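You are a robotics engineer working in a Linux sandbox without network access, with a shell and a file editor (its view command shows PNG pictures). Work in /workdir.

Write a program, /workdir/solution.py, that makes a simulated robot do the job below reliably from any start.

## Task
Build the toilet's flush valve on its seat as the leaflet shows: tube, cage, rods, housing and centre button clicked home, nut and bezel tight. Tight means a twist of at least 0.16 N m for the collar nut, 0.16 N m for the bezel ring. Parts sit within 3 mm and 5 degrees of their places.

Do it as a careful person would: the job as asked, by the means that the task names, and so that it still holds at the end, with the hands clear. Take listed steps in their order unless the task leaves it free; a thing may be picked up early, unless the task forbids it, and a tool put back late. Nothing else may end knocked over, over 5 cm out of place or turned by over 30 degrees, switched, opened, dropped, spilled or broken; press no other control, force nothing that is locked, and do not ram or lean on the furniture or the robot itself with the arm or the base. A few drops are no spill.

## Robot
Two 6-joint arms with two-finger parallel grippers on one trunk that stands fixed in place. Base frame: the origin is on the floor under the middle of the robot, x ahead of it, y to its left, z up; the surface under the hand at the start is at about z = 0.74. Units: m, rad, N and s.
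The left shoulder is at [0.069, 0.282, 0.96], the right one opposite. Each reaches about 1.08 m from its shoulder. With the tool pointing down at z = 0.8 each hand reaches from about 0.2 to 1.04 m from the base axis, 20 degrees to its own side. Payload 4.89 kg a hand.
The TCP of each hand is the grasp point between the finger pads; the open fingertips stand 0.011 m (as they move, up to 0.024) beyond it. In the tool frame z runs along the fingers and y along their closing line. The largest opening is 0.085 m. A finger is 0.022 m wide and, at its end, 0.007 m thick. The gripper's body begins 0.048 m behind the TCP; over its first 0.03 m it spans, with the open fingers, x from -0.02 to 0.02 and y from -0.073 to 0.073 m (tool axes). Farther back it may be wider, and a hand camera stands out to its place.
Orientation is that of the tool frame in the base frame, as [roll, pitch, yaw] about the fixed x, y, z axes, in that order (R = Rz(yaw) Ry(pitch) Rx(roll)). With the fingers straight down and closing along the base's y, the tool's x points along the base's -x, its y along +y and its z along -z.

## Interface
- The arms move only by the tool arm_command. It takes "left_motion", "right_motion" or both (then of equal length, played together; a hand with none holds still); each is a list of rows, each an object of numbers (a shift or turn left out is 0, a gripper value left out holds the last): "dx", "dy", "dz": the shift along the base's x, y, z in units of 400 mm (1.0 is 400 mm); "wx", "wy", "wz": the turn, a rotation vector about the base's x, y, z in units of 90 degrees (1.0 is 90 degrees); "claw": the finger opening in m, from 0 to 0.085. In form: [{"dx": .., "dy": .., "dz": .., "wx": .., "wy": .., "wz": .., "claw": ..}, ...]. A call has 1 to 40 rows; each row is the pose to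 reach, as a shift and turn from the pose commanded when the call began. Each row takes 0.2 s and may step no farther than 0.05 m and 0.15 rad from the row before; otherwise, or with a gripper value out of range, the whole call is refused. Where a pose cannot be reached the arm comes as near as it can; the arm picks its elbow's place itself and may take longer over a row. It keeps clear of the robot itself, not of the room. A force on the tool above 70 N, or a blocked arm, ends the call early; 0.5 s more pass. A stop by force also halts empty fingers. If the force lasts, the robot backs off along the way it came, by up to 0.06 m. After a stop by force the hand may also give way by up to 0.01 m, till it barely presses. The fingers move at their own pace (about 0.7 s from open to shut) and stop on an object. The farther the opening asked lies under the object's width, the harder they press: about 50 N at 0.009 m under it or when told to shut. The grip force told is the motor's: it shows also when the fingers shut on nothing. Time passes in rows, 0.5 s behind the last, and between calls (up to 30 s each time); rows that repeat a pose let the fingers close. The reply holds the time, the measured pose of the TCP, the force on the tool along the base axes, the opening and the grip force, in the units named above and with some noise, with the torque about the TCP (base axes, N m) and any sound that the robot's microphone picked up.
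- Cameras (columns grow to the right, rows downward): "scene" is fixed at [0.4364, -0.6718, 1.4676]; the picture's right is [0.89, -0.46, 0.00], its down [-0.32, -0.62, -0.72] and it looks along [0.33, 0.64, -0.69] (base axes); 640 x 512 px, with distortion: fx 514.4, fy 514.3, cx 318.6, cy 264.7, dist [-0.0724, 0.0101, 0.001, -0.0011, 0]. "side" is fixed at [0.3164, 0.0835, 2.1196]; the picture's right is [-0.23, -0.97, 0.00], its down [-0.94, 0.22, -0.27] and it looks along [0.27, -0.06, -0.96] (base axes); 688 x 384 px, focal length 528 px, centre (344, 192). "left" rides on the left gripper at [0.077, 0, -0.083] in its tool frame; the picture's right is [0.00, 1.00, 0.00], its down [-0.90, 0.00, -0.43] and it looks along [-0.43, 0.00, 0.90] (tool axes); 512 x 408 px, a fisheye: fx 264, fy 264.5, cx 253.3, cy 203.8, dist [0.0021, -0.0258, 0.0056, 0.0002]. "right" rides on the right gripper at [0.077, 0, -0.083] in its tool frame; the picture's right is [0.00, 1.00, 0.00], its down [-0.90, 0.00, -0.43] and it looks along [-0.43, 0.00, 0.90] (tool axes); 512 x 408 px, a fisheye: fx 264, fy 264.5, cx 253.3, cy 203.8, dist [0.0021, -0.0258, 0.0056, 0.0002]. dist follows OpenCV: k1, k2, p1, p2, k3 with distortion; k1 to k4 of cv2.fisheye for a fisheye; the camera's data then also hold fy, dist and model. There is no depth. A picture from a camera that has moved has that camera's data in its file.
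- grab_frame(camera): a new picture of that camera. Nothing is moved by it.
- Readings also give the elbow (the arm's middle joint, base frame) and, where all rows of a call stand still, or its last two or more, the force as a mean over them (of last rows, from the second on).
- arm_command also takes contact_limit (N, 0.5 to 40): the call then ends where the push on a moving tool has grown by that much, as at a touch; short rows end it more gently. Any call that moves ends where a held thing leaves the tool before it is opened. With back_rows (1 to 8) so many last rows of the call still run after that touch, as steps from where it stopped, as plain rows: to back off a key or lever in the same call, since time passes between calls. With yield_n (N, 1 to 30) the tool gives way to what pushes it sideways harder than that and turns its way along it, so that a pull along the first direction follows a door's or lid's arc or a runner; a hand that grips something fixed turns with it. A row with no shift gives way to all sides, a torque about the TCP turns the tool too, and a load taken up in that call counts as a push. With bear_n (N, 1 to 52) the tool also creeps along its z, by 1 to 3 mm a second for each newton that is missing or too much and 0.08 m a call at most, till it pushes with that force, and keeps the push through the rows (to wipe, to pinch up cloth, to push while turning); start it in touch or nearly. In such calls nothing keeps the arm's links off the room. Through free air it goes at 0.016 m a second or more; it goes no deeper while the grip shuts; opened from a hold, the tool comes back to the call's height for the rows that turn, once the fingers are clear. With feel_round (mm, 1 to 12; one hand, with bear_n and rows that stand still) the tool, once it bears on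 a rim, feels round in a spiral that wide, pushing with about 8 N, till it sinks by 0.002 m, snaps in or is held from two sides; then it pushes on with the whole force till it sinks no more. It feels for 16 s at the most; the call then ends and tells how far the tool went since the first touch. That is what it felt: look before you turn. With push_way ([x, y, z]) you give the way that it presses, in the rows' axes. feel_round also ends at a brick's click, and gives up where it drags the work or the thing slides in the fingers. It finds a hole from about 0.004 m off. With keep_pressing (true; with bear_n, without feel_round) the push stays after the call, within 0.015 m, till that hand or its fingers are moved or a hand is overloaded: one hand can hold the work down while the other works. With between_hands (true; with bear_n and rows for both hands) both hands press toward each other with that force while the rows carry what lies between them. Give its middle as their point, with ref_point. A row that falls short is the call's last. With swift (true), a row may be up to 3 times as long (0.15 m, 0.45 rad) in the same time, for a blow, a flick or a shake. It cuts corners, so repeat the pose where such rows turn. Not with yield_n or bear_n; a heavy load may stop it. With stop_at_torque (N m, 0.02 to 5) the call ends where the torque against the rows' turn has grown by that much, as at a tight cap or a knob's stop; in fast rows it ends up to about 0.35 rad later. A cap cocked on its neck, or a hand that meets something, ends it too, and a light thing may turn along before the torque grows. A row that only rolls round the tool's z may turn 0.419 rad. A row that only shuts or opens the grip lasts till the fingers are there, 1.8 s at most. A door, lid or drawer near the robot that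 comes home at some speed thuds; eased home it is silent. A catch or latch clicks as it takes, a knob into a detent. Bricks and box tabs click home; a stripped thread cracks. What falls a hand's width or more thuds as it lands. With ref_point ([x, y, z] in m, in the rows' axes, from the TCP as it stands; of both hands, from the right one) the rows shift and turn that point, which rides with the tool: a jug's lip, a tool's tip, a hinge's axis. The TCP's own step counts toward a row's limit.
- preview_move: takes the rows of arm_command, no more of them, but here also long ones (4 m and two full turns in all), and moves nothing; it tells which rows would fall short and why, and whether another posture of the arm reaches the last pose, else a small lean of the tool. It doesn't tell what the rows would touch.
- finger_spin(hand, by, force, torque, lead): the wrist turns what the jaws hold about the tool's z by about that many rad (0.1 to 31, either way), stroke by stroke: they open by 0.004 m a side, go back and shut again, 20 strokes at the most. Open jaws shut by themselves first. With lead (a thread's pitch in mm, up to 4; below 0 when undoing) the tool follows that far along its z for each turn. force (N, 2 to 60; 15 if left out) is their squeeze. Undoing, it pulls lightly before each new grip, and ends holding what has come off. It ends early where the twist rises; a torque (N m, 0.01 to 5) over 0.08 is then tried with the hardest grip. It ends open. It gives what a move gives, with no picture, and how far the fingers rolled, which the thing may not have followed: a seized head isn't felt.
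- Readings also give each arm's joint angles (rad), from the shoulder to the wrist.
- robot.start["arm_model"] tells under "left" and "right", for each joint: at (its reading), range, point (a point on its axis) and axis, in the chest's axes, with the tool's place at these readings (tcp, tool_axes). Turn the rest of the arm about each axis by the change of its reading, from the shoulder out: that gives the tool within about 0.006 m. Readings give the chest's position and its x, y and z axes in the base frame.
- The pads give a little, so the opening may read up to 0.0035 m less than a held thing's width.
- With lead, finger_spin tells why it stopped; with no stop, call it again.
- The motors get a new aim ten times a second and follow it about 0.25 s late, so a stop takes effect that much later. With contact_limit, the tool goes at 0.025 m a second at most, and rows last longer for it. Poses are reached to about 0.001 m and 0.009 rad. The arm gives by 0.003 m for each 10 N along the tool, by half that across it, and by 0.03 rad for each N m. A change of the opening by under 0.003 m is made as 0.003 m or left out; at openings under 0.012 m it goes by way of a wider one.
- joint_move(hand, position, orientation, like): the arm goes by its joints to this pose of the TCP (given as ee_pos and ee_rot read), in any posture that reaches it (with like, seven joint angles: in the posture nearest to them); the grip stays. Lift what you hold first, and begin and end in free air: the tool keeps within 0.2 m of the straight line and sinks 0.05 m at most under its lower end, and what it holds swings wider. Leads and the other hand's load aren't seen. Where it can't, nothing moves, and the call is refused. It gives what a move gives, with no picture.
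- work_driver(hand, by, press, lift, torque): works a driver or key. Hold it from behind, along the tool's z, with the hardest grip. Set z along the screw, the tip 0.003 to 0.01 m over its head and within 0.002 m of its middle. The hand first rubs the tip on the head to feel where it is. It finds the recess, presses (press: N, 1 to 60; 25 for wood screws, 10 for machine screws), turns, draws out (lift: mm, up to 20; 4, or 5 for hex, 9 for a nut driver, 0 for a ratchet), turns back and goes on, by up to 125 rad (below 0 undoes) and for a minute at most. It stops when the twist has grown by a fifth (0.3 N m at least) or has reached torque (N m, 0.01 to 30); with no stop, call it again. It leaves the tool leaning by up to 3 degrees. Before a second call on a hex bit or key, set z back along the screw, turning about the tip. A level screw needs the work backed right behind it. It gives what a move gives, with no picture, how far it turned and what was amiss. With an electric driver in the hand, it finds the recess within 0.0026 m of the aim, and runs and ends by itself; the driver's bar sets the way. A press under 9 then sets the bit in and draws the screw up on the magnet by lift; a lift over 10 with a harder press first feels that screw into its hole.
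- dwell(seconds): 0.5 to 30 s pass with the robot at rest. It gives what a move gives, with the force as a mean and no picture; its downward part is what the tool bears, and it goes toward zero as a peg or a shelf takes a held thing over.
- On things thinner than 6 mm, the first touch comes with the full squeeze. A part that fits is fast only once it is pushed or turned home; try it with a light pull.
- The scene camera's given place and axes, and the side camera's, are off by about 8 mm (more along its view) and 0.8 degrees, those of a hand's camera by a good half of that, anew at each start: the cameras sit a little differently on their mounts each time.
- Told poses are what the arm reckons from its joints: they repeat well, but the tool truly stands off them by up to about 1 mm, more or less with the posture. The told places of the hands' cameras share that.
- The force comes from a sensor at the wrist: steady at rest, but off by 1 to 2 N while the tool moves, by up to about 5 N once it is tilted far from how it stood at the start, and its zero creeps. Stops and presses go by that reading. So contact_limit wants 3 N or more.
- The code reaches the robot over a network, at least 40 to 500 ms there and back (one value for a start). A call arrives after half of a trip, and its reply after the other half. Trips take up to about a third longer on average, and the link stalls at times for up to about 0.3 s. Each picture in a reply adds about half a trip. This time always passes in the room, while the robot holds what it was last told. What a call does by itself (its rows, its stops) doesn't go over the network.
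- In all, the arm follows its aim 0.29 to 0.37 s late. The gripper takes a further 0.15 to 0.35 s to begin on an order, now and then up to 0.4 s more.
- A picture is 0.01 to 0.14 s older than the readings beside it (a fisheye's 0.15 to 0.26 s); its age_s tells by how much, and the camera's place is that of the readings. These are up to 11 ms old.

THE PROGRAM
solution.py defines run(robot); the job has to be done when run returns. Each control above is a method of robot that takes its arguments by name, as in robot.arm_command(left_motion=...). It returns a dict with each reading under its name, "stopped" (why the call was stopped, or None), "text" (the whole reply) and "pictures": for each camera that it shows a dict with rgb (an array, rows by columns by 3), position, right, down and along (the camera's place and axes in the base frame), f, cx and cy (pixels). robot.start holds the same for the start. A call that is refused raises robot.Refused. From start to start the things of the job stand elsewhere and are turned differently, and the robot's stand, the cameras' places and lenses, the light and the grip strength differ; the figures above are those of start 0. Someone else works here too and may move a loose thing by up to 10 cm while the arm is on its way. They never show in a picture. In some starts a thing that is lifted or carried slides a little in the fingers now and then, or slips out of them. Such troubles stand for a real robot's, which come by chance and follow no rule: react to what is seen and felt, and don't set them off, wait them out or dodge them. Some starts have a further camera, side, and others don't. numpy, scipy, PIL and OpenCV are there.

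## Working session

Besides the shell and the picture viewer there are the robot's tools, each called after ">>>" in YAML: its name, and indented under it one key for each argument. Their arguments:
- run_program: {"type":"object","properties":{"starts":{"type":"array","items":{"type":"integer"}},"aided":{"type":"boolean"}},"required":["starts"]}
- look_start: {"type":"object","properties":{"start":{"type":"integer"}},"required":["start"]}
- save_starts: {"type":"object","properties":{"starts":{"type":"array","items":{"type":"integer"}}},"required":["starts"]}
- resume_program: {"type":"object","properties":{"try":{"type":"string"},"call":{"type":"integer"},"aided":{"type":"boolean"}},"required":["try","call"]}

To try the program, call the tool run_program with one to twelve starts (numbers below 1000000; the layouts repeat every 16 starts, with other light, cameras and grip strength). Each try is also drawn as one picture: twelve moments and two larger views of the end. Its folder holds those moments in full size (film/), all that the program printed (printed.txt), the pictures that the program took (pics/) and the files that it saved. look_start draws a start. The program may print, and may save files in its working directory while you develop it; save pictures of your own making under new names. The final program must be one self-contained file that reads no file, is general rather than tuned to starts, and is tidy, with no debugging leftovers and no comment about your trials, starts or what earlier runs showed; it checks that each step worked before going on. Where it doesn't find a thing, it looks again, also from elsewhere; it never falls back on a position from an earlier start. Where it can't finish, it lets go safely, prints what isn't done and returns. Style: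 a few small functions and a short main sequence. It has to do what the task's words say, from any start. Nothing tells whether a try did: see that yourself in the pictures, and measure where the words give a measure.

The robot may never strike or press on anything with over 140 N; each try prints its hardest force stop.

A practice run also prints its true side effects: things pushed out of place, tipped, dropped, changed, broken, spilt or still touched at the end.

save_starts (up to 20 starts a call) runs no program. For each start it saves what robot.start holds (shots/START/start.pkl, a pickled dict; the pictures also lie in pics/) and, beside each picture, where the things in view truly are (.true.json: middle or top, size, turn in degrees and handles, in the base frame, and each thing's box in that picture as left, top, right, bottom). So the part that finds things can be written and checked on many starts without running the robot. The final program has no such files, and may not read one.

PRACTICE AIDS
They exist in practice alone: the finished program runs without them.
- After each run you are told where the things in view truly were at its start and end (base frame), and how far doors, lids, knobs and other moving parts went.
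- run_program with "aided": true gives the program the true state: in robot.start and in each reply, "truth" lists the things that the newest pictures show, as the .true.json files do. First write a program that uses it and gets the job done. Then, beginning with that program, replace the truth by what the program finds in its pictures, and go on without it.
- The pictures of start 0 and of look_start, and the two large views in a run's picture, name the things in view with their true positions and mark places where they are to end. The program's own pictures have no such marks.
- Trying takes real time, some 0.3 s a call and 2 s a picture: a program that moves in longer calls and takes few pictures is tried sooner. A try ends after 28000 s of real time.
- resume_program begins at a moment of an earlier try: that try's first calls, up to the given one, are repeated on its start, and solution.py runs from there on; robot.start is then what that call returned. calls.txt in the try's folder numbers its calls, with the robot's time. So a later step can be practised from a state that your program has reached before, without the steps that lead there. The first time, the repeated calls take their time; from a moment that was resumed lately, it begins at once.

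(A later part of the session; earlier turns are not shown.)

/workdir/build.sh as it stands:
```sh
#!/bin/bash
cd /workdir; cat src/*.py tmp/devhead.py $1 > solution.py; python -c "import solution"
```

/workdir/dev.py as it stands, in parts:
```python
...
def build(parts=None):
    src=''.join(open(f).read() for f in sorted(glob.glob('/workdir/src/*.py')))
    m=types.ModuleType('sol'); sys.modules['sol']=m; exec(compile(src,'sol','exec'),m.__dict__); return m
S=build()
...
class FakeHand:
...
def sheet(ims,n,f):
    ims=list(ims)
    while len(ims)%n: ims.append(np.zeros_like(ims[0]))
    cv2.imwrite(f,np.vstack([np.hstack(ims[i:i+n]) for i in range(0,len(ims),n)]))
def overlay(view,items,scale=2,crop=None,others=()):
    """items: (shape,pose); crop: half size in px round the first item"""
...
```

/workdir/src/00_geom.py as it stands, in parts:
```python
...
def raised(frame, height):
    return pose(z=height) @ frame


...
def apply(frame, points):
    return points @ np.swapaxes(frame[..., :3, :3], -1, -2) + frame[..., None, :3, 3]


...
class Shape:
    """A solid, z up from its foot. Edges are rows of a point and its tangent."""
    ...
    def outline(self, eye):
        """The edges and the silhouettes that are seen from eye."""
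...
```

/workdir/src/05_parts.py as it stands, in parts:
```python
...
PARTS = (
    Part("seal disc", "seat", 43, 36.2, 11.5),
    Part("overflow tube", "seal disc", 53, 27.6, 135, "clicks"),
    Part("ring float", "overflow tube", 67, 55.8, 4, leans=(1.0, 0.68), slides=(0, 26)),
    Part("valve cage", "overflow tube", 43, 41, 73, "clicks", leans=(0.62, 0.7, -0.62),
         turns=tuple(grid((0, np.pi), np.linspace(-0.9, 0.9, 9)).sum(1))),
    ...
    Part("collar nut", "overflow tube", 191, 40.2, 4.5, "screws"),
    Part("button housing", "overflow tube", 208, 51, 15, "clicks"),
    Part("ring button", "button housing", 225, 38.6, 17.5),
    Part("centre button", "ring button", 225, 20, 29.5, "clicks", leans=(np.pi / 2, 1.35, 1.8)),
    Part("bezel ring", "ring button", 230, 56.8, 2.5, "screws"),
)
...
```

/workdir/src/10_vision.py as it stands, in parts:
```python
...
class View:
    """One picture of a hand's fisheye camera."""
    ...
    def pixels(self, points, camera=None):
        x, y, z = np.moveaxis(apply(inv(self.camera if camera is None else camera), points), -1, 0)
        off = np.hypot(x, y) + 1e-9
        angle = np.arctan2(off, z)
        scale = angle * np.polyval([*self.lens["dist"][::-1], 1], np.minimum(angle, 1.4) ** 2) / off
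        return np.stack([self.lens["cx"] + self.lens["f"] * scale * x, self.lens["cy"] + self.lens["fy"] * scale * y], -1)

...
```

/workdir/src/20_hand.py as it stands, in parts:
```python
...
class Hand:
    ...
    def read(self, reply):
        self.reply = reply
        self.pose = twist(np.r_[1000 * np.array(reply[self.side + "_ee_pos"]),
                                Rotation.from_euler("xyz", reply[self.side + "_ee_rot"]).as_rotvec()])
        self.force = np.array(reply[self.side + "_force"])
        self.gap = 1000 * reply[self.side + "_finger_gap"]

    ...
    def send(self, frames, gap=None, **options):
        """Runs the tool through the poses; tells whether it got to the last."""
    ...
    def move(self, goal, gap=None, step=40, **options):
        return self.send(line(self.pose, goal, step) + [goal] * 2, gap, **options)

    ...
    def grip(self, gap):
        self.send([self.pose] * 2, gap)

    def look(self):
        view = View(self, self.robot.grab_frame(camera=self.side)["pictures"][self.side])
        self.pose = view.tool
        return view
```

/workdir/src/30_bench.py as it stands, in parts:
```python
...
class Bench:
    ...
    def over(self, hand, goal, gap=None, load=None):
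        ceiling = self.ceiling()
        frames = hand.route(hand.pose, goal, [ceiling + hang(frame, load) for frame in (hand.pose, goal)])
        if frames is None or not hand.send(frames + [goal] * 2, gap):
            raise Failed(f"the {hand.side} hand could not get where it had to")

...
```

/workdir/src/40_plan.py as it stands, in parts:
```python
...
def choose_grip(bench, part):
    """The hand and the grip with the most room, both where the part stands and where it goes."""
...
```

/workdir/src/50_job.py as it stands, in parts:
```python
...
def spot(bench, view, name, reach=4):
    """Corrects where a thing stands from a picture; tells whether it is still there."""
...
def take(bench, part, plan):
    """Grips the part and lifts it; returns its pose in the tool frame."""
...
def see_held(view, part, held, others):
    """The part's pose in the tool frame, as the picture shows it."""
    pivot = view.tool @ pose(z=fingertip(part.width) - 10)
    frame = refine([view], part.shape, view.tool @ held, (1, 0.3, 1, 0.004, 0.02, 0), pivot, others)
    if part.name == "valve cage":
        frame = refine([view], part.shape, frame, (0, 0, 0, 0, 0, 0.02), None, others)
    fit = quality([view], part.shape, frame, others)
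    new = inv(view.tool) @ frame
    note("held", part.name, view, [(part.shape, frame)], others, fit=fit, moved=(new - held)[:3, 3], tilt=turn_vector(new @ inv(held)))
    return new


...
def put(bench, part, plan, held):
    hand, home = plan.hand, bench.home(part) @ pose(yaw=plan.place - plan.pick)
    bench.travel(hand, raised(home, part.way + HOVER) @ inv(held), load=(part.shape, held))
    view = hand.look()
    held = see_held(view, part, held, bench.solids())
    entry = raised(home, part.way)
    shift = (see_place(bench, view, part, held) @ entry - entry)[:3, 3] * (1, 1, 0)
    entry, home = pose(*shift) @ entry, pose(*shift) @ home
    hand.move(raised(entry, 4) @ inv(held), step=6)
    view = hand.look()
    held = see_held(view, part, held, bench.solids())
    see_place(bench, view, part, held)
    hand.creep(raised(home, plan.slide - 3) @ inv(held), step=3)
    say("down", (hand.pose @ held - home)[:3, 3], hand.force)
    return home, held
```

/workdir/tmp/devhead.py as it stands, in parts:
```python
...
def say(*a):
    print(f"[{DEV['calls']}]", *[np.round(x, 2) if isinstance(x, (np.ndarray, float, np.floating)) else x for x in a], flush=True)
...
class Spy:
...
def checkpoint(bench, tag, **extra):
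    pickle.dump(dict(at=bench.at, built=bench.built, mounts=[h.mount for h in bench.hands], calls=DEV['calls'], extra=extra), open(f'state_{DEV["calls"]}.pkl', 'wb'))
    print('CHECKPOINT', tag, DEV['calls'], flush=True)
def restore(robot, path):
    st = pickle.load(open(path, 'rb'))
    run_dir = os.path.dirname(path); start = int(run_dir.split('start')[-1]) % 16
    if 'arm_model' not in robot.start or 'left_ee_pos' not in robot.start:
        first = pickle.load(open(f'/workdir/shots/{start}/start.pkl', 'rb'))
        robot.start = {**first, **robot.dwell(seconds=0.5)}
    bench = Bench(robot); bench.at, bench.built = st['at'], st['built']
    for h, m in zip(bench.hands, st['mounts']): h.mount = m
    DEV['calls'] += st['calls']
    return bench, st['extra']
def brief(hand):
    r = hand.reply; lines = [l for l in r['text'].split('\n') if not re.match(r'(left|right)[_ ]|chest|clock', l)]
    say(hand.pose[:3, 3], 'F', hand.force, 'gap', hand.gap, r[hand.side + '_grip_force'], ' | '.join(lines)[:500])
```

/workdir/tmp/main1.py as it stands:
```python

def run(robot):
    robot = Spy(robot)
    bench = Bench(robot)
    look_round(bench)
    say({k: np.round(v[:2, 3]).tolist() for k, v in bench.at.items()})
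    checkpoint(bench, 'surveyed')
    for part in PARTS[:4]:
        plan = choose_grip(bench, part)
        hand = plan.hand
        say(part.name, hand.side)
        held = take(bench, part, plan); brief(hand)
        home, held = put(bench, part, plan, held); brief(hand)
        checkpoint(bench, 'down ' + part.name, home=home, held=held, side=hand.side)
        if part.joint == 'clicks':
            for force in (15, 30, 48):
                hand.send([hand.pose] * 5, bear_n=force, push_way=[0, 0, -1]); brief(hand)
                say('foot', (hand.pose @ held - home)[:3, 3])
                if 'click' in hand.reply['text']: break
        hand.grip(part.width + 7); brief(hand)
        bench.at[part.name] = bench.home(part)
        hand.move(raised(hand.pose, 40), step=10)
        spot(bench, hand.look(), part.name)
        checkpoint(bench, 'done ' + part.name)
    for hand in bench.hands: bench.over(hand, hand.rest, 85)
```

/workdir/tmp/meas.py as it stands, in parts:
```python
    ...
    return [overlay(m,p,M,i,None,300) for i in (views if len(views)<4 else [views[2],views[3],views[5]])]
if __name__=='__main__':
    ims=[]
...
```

>>> run_program:
  starts: [4]

```text
start 4: the program ran to its end; ended at 357 s after 115 calls; force stops 0; side effects: none; picture: runs/009_start4/film.png
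truly, at the start (base frame, m): seal disc middle [0.787, 0.125, 0.752], turned 27.0 degrees; ring float middle [0.475, 0.111, 0.755], turned 146.0 degrees; stop collar middle [0.808, 0.391, 0.748], turned 38.0 degrees; small float middle [0.807, 0.271, 0.756], turned 175.0 degrees; slider weight middle [0.505, 0.372, 0.751], turned -139.0 degrees; top bridge middle [0.798, -0.066, 0.745], turned -175.0 degrees; ring button middle [0.483, -0.125, 0.754], turned -109.0 degrees; overflow tube middle [0.618, 0.386, 0.83], turned -61.0 degrees; valve cage middle [0.492, 0.238, 0.786], turned -2.0 degrees; guide rod middle [0.642, 0.344, 0.787], turned -61.0 degrees; guide rod middle [0.662, 0.308, 0.787], turned -61.0 degrees; collar nut middle [0.724, -0.311, 0.746], turned -117.0 degrees; button housing middle [0.556, -0.173, 0.756], turned 96.0 degrees; centre button middle [0.506, -0.041, 0.75], turned 79.0 degrees; bezel ring middle [0.723, -0.171, 0.747], turned 113.0 degrees; parts holder middle [0.639, 0.35, 0.751], turned -61.0 degrees
truly, at the end (base frame, m): seal disc middle [0.621, 0.05, 0.796], turned 28.0 degrees; ring float middle [0.621, 0.05, 0.823], turned -95.0 degrees; stop collar middle [0.808, 0.391, 0.748], turned 38.0 degrees; small float middle [0.807, 0.271, 0.756], turned 175.0 degrees; slider weight middle [0.505, 0.372, 0.751], turned -139.0 degrees; top bridge middle [0.798, -0.066, 0.745], turned -175.0 degrees; ring button middle [0.483, -0.125, 0.754], turned -109.0 degrees; overflow tube middle [0.621, 0.05, 0.878], turned -90.0 degrees; valve cage middle [0.62, 0.05, 0.829], turned -90.0 degrees; guide rod middle [0.642, 0.344, 0.787], turned -61.0 degrees; guide rod middle [0.662, 0.308, 0.787], turned -61.0 degrees; collar nut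 middle [0.724, -0.311, 0.746], turned -117.0 degrees; button housing middle [0.556, -0.173, 0.756], turned 96.0 degrees; centre button middle [0.506, -0.041, 0.75], turned 79.0 degrees; bezel ring middle [0.723, -0.171, 0.747], turned 113.0 degrees; parts holder middle [0.639, 0.35, 0.751], turned -61.0 degrees
4.  29.5] gap 28.1 47.0 heard: snap
[77] foot [ 1.93 -0.87  2.24]
[78] [622.2  48.5 940.9] F [-2.4  3.  34.5] gap 28.1 47.6 
[78] foot [ 3.53 -1.35 -9.96]
[79] [622.1  48.5 941.3] F [0.2 0.1 0.3] gap 34.7 0.0 
[81] #12 spot overflow tube fit=0.54 moved=[-0.12 -0.31  0.01]
CHECKPOINT done overflow tube 81
[81] ring float left
[83] #13 spot ring float fit=0.6 moved=[ 0.36 -0.32  0.04]
[86] [475.2 101.4 788.9] F [-0.6 -1.7 -0.3] gap 56.2 28.0 
[88] #14 held ring float fit=0.57 moved=[ 1.11  0.75 -0.73] tilt=[0. 8. 0.]
[88] #15 mate overflow tube fit=0.31 moved=[ 0.31 -0.19 -0.  ] tilt=[ 1. -0.  0.] seat=[-0.13 -0.19  0.  ]
[90] #16 held ring float fit=0.56 moved=[ 0.1   0.14 -0.15] tilt=[ 1.  1. -0.]
[90] #17 mate overflow tube fit=0.63 moved=[-0.65 -0.02  0.  ] tilt=[ 1. -0. -0.] seat=[-0.1   0.49 -0.  ]
[92] down [0.84 0.29 2.45] [-2.5 -0.4 -0.4]
[92] [629.9  54.8 831.9] F [-2.5 -0.4 -0.4] gap 56.2 27.6 stopped in row 38 (left hand): the force on the tool changed by as much as was asked; the commanded pose now lies on the row's line, as far along as the tool got
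CHECKPOINT down ring float 92
[93] [629.9  54.7 832. ] F [-2.2 -0.2 -0.6] gap 62.8 0.0 
[95] #18 spot ring float fit=0.51 moved=[0.94 0.09 0.01]
CHECKPOINT done ring float 95
[95] valve cage left
[97] #19 spot valve cage fit=0.42 moved=[-0.27  0.49  0.03]
[100] [499.4 237.8 863.2] F [-0.8 -0.1 -1.5] gap 40.6 38.5 
[102] #20 held valve cage fit=0.54 moved=[ 1.23  0.62 -0.56] tilt=[-1.  3.  1.]
[102] #21 mate overflow tube fit=0.56 moved=[ 0.34 -0.02 -0.  ] tilt=[-0.  1. -0.] seat=[0.27 0.14 0.  ]
[104] #22 held valve cage fit=0.56 moved=[-0.06  0.08 -0.22] tilt=[-1. -2.  1.]
[104] #23 mate overflow tube fit=0.54 moved=[ 0.37 -0.22 -0.  ] tilt=[-0.  1. -0.] seat=[ 0.35 -0.1   0.  ]
[107] down [ 0.37 -0.46  2.88] [ 0.4 -0.6  0.8]
[107] [619.7  42.  882.3] F [ 0.4 -0.6  0.8] gap 40.6 37.9 stopped in row 9 (left hand): the force on the tool changed by as much as was asked; the commanded pose now lies on the row's line, as far along as the tool got
CHECKPOINT down valve cage 107
[108] [619.7  41.6 882. ] F [ 0.2 -0.6 13.9] gap 40.6 39.1 
[108] foot [ 0.54 -0.67  2.6 ]
[109] [619.9  41.3 881. ] F [-4.   0.7 28.5] gap 40.6 38.4 heard: snap
[109] foot [ 0.23 -0.97  1.59]
[110] [619.8  41.1 879.7] F [-7.3  4.5 48.2] gap 40.6 39.1 
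[110] foot [ 0.5  -0.5   0.36]
[111] [619.8  41.2 879.8] F [ 0.  -0.4  0.3] gap 48.0 0.1 
[113] #24 spot valve cage fit=0.5 moved=[-0.16 -0.47  0.  ]
CHECKPOINT done valve cage 113
```

```bash
cd /workdir
cat > tmp/notes.py <<'E'
import sys; sys.path.insert(0,'/workdir')
from dev import *
def load(run,n):
    d=pickle.load(open(glob.glob(f'/workdir/runs/{run}*/notes/{int(n):03d}.pkl')[0],'rb'))
    h=FakeHand(d['side']); h.mount=d['mount']; v=S.View(h,d['lens']); v.fingers=S.Shape(boxes=d['fingers'])
    mk=lambda L:[(S.Shape(*s),f) for s,f in L]
    return d,v,mk(d['items']),mk(d['others'])
if __name__=='__main__':
    ims=[]; run=sys.argv[1]
    for n in sys.argv[2:]:
        if '_' in n: run=n; continue
        d,v,items,others=load(run,n)
        sh,fr=items[0]; e=v.outline(sh,fr,others)
        half=60
        if len(e): at=v.pixels(S.apply(fr,e[:,:3])); half=int(np.clip((at.max(0)-at.min(0)).max()/2+20,45,200))
        im=cv2.resize(overlay(v,items,max(1,round(190/half)),half,others),(380,380),interpolation=cv2.INTER_AREA)
        cv2.putText(im,f"{n} {d['kind']} {d['name']}",(3,14),0,.5,(0,255,255),1); ims.append(im)
    sheet(ims,min(4,len(ims)),'/workdir/tmp/a.png')
E
head -32 runs/009_start4/printed.txt | cut -c1-220; python tmp/notes.py 009_start4 2 3 5 7 8 9 11 14 15 20 21 24; grep -A12 "=== 77" runs/009_start4/replies.txt | head -3;  sed -n '/=== 77/,/=== 78/p' runs/009_start4/replies.txt | cut -c1-200; sed -n 74,78p runs/009_start4/calls.txt
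```

```text
[51] {'seat': [620.0, 51.0], 'leaflet': [884.0, -48.0], 'top bridge': [798.0, -66.0], 'small float': [806.0, 271.0], 'seal disc': [786.0, 125.0], 'ring float': [475.0, 111.0], 'slider weight': [504.0, 372.0], 'stop colla
CHECKPOINT surveyed 51
[51] seal disc left
[54] #1 spot seal disc fit=0.78 moved=[-0.37  0.19 -0.01]
[57] [786.4 125.4 799.1] F [ 0.   0.3 -0.8] gap 35.9 28.0 
[59] #2 held seal disc fit=0.53 moved=[-0.46  0.6   0.78] tilt=[-1.  1.  0.]
[59] #3 mate seat fit=0.61 moved=[-0.88 -0.14 -0.08] tilt=[-2. -4.  0.] seat=[-0.89 -0.16 -0.08]
[61] #4 held seal disc fit=0.55 moved=[-0.22  0.09  0.34] tilt=[-0. -4.  0.]
[61] #5 mate seat fit=0.63 moved=[-0.59 -0.03 -0.07] tilt=[-3. -3.  1.] seat=[-0.58 -0.07 -0.07]
[62] down [ 0.96 -0.3   0.52] [ 0.2 -0.3  0.8]
[62] [619.2  50.1 819.1] F [ 0.2 -0.3  0.8] gap 35.9 26.7 stopped in row 9 (left hand): the force on the tool changed by as much as was asked; the commanded pose now lies on the row's line, as far along as the tool got
CHECKPOINT down seal disc 62
[63] [619.2  50.1 819.1] F [0.1 0.  0.2] gap 42.9 0.0 
[65] #6 spot seal disc fit=0.69 moved=[-0.6   0.06 -0.01]
CHECKPOINT done seal disc 65
[65] overflow tube left
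[67] #7 spot overflow tube fit=0.64 moved=[-0.52  0.33 -0.  ]
[70] [617.2 385.7 929.8] F [-0.3  0.  -0.7] gap 28.1 46.9 
[72] #8 held overflow tube fit=0.51 moved=[-0.37  0.25 -0.5 ] tilt=[ 3. -6.  0.]
[72] #9 mate seal disc fit=0.76 moved=[-0.13 -0.54 -0.  ] tilt=[-0. -1.  0.] seat=[-0.68 -0.72 -0.03]
[74] #10 held overflow tube fit=0.54 moved=[-0.04 -0.13 -0.28] tilt=[ 2. -2.  0.]
[74] #11 mate seal disc fit=0.73 moved=[-0.47 -0.34 -0.01] tilt=[-1. -1. -0.] seat=[-0.91 -0.44 -0.02]
[75] down [-0.45 -0.52  3.64] [-0.2  0.2  1.2]
[75] [620.2  48.8 954.5] F [-0.2  0.2  1.2] gap 28.1 46.6 stopped in row 11 (left hand): the force on the tool changed by as much as was asked; the commanded pose now lies on the row's line, as far along as the tool got
CHECKPOINT down overflow tube 75
[76] [620.5  48.6 954.3] F [-1.2  1.2 14.4] gap 28.1 47.4 
[76] foot [-0.15 -0.72  3.44]
[77] [620.9  48.9 953.1] F [-3.8  4.  29.5] gap 28.1 47.0 heard: snap
[77] foot [ 1.93 -0.87  2.24]
[78] [622.2  48.5 940.9] F [-2.4  3.  34.5] gap 28.1 47.6 
[78] foot [ 3.53 -1.35 -9.96]
[79] [622.1  48.5 941.3] F [0.2 0.1 0.3] gap 34.7 0.0 
=== 77 arm_command {'bear_n': 30, 'push_way': [0, 0, -1]}
clock: 234.4
left_ee_pos: [0.6209, 0.0489, 0.9531]
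=== 77 arm_command {'bear_n': 30, 'push_way': [0, 0, -1]}
clock: 234.4
left_ee_pos: [0.6209, 0.0489, 0.9531]
left_ee_rot: [3.138, 0.002, 2.882]
left_force: [-3.8, 4.0, 29.5]
left_mean force: [-2.04, 1.98, 26.61]
left_wrist_torque: [-0.04, -0.03, 0.0]
left_finger_gap: 0.0281
left_grip_force: 47.0
left_joint angles: [0.386, 0.476, 0.0, 1.468, 1.944, 1.574, 0.126]
left_elbow: [0.2379, 0.3399, 1.338]
right_ee_pos: [0.449, -0.5001, 1.0804]
right_ee_rot: [3.14, 0.002, -3.14]
right_force: [-0.9, -0.5, 0.5]
right_mean force: [-0.62, -0.57, 0.46]
right_wrist_torque: [0.07, -0.12, 0.01]
right_finger_gap: 0.085
right_grip_force: 0.0
right_joint angles: [-0.548, -0.272, 0.0, 1.965, 1.693, 1.567, -0.55]
right_elbow: [-0.034, -0.354, 1.369]
left joints allow a turn about the tool's z of: [3.142, -2.793]
chest position: [-0.0006, -0.0001, 0.9599]
chest axes: [[1.0, 0.0, 0.0007], [0.0, 1.0, -0.0001], [-0.0007, 0.0001, 1.0]]
heard: snap
=== 78 arm_command {'bear_n': 48, 'push_way': [0, 0, -1]}
74 228.1 s grab_frame
75 231.0 s arm_command
76 232.7 s arm_command
77 234.4 s arm_command
78 236.1 s arm_command
```

View /workdir/tmp/a.png

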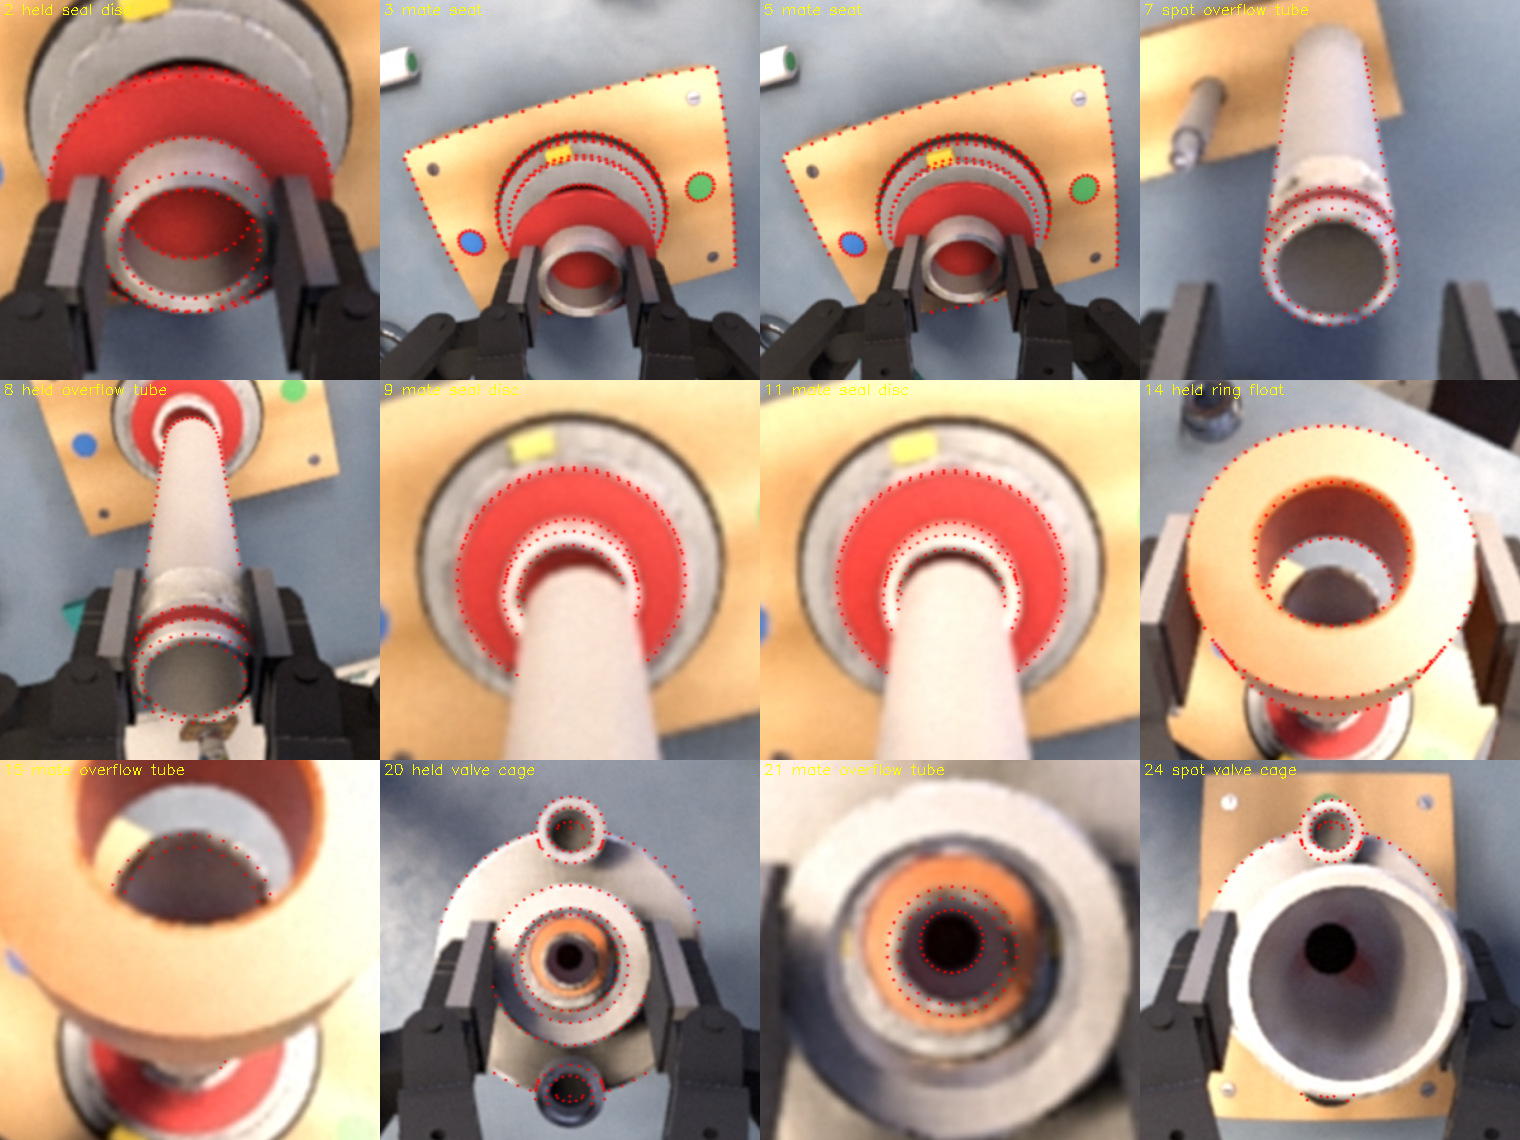

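```bash
cd /workdir; sed -i 's/"seat", 43, 36.2/"seat", 44, 36.2/; s/"seal disc", 53,/"seal disc", 54,/; s/"overflow tube", 67,/"overflow tube", 68,/; s/"overflow tube", 208,/"overflow tube", 209.5,/; s/"button housing", 225,/"button housing", 226,/; s/"ring button", 225,/"ring button", 226,/; s/"ring button", 230,/"ring button", 231,/' src/05_parts.py
sed -i 's/(1, 0.3, 1, 0.004, 0.02, 0)/(1, 0.7, 1, 0.004, 0.02, 0)/; s/plan.slide - 3/plan.slide - 6/' src/50_job.py
cat > tmp/main1.py <<'E'

def run(robot):
    robot = Spy(robot)
    print([k for k in robot.start])
    bench, _ = restore(robot, '/workdir/runs/009_start4/state_113.pkl')
    for part in PARTS[:4]: bench.at[part.name] = bench.home(part)
    for part in PARTS[4:11]:
        plan = choose_grip(bench, part)
        hand = plan.hand
        say(part.name, hand.side)
        held = take(bench, part, plan); brief(hand)
        home, held = put(bench, part, plan, held); brief(hand)
        checkpoint(bench, 'down ' + part.name, home=home, held=held, side=hand.side)
        if part.joint == 'clicks':
            for force in (10, 15, 20, 25, 30, 35):
                hand.send([hand.pose] * 5, bear_n=force, push_way=[0, 0, -1]); brief(hand)
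                say('foot', (hand.pose @ held - home)[:3, 3])
                if 'snap' in hand.reply['text']: break
        if part.joint == 'screws':
            for k in range(3):
                hand.read(robot.finger_spin(hand=hand.side, by=3.14, lead=2, force=20, torque=0.2)); brief(hand)
        hand.grip(part.width + 7); brief(hand)
        bench.at[part.name] = bench.home(part)
        hand.move(raised(hand.pose, 40), step=10)
        spot(bench, hand.look(), part.name)
        checkpoint(bench, 'done ' + part.name)
    for hand in bench.hands: bench.over(hand, hand.rest, 85)
E
./build.sh tmp/main1.py
```

```text
(no output)
```

>>> resume_program:
  try: "009_start4"
  call: 113

```text
start 4: the program crashed; ended at 355 s after 2 calls; force stops 0; side effects: dual tube is still touched; picture: runs/010_start4/film.png
truly, at the start (base frame, m): seal disc middle [0.787, 0.125, 0.752], turned 27.0 degrees; ring float middle [0.475, 0.111, 0.755], turned 146.0 degrees; stop collar middle [0.808, 0.391, 0.748], turned 38.0 degrees; small float middle [0.807, 0.271, 0.756], turned 175.0 degrees; slider weight middle [0.505, 0.372, 0.751], turned -139.0 degrees; top bridge middle [0.798, -0.066, 0.745], turned -175.0 degrees; ring button middle [0.483, -0.125, 0.754], turned -109.0 degrees; overflow tube middle [0.618, 0.386, 0.83], turned -61.0 degrees; valve cage middle [0.492, 0.238, 0.786], turned -2.0 degrees; guide rod middle [0.642, 0.344, 0.787], turned -61.0 degrees; guide rod middle [0.662, 0.308, 0.787], turned -61.0 degrees; collar nut middle [0.724, -0.311, 0.746], turned -117.0 degrees; button housing middle [0.556, -0.173, 0.756], turned 96.0 degrees; centre button middle [0.506, -0.041, 0.75], turned 79.0 degrees; bezel ring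 middle [0.723, -0.171, 0.747], turned 113.0 degrees; parts holder middle [0.639, 0.35, 0.751], turned -61.0 degrees
truly, at the end (base frame, m): seal disc middle [0.62, 0.05, 0.796], turned 31.0 degrees; ring float middle [0.628, 0.103, 0.8], turned -114.0 degrees; stop collar middle [0.808, 0.391, 0.748], turned 38.0 degrees; small float middle [0.853, 0.252, 0.756], turned -172.0 degrees; slider weight middle [0.505, 0.372, 0.751], turned -139.0 degrees; top bridge middle [0.798, -0.066, 0.745], turned -175.0 degrees; ring button middle [0.483, -0.125, 0.754], turned -109.0 degrees; overflow tube middle [0.68, 0.297, 0.821], turned -30.0 degrees; valve cage middle [0.736, 0.205, 0.786], turned 144.0 degrees; guide rod middle [0.642, 0.345, 0.787], turned -60.0 degrees; guide rod middle [0.661, 0.313, 0.788], turned -44.0 degrees; collar nut middle [0.724, -0.311, 0.746], turned -117.0 degrees; button housing middle [0.556, -0.173, 0.756], turned 96.0 degrees; centre button middle [0.506, -0.041, 0.75], turned 79.0 degrees; bezel ring middle [0.723, -0.171, 0.747], turned 113.0 degrees; parts holder middle [0.639, 0.35, 0.751], turned -60.0 degrees
['stopped', 'text', 'clock', 'left_ee_pos', 'left_ee_rot', 'left_force', 'left_wrist_torque', 'left_finger_gap', 'left_grip_force', 'left_joint angles', 'left_elbow', 'right_ee_pos', 'right_ee_rot', 'right_force', 'right_wrist_torque', 'right_finger_gap', 'right_grip_force', 'right_joint angles', 'right_elbow', 'chest position', 'chest axes', 'taken', 'pictures', 'arm_model']
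[113] first rod left
[115] #1 spot first rod fit=0.1 moved=[-3.46  2.24 -0.  ]
Traceback (most recent call last):
  File "solution.py", line 1005, in run
    held = take(bench, part, plan); brief(hand)
  File "solution.py", line 896, in take
    raise Failed(f"the {part.name} is not where it was")
<run_path>.Failed: the first rod is not where it was
```

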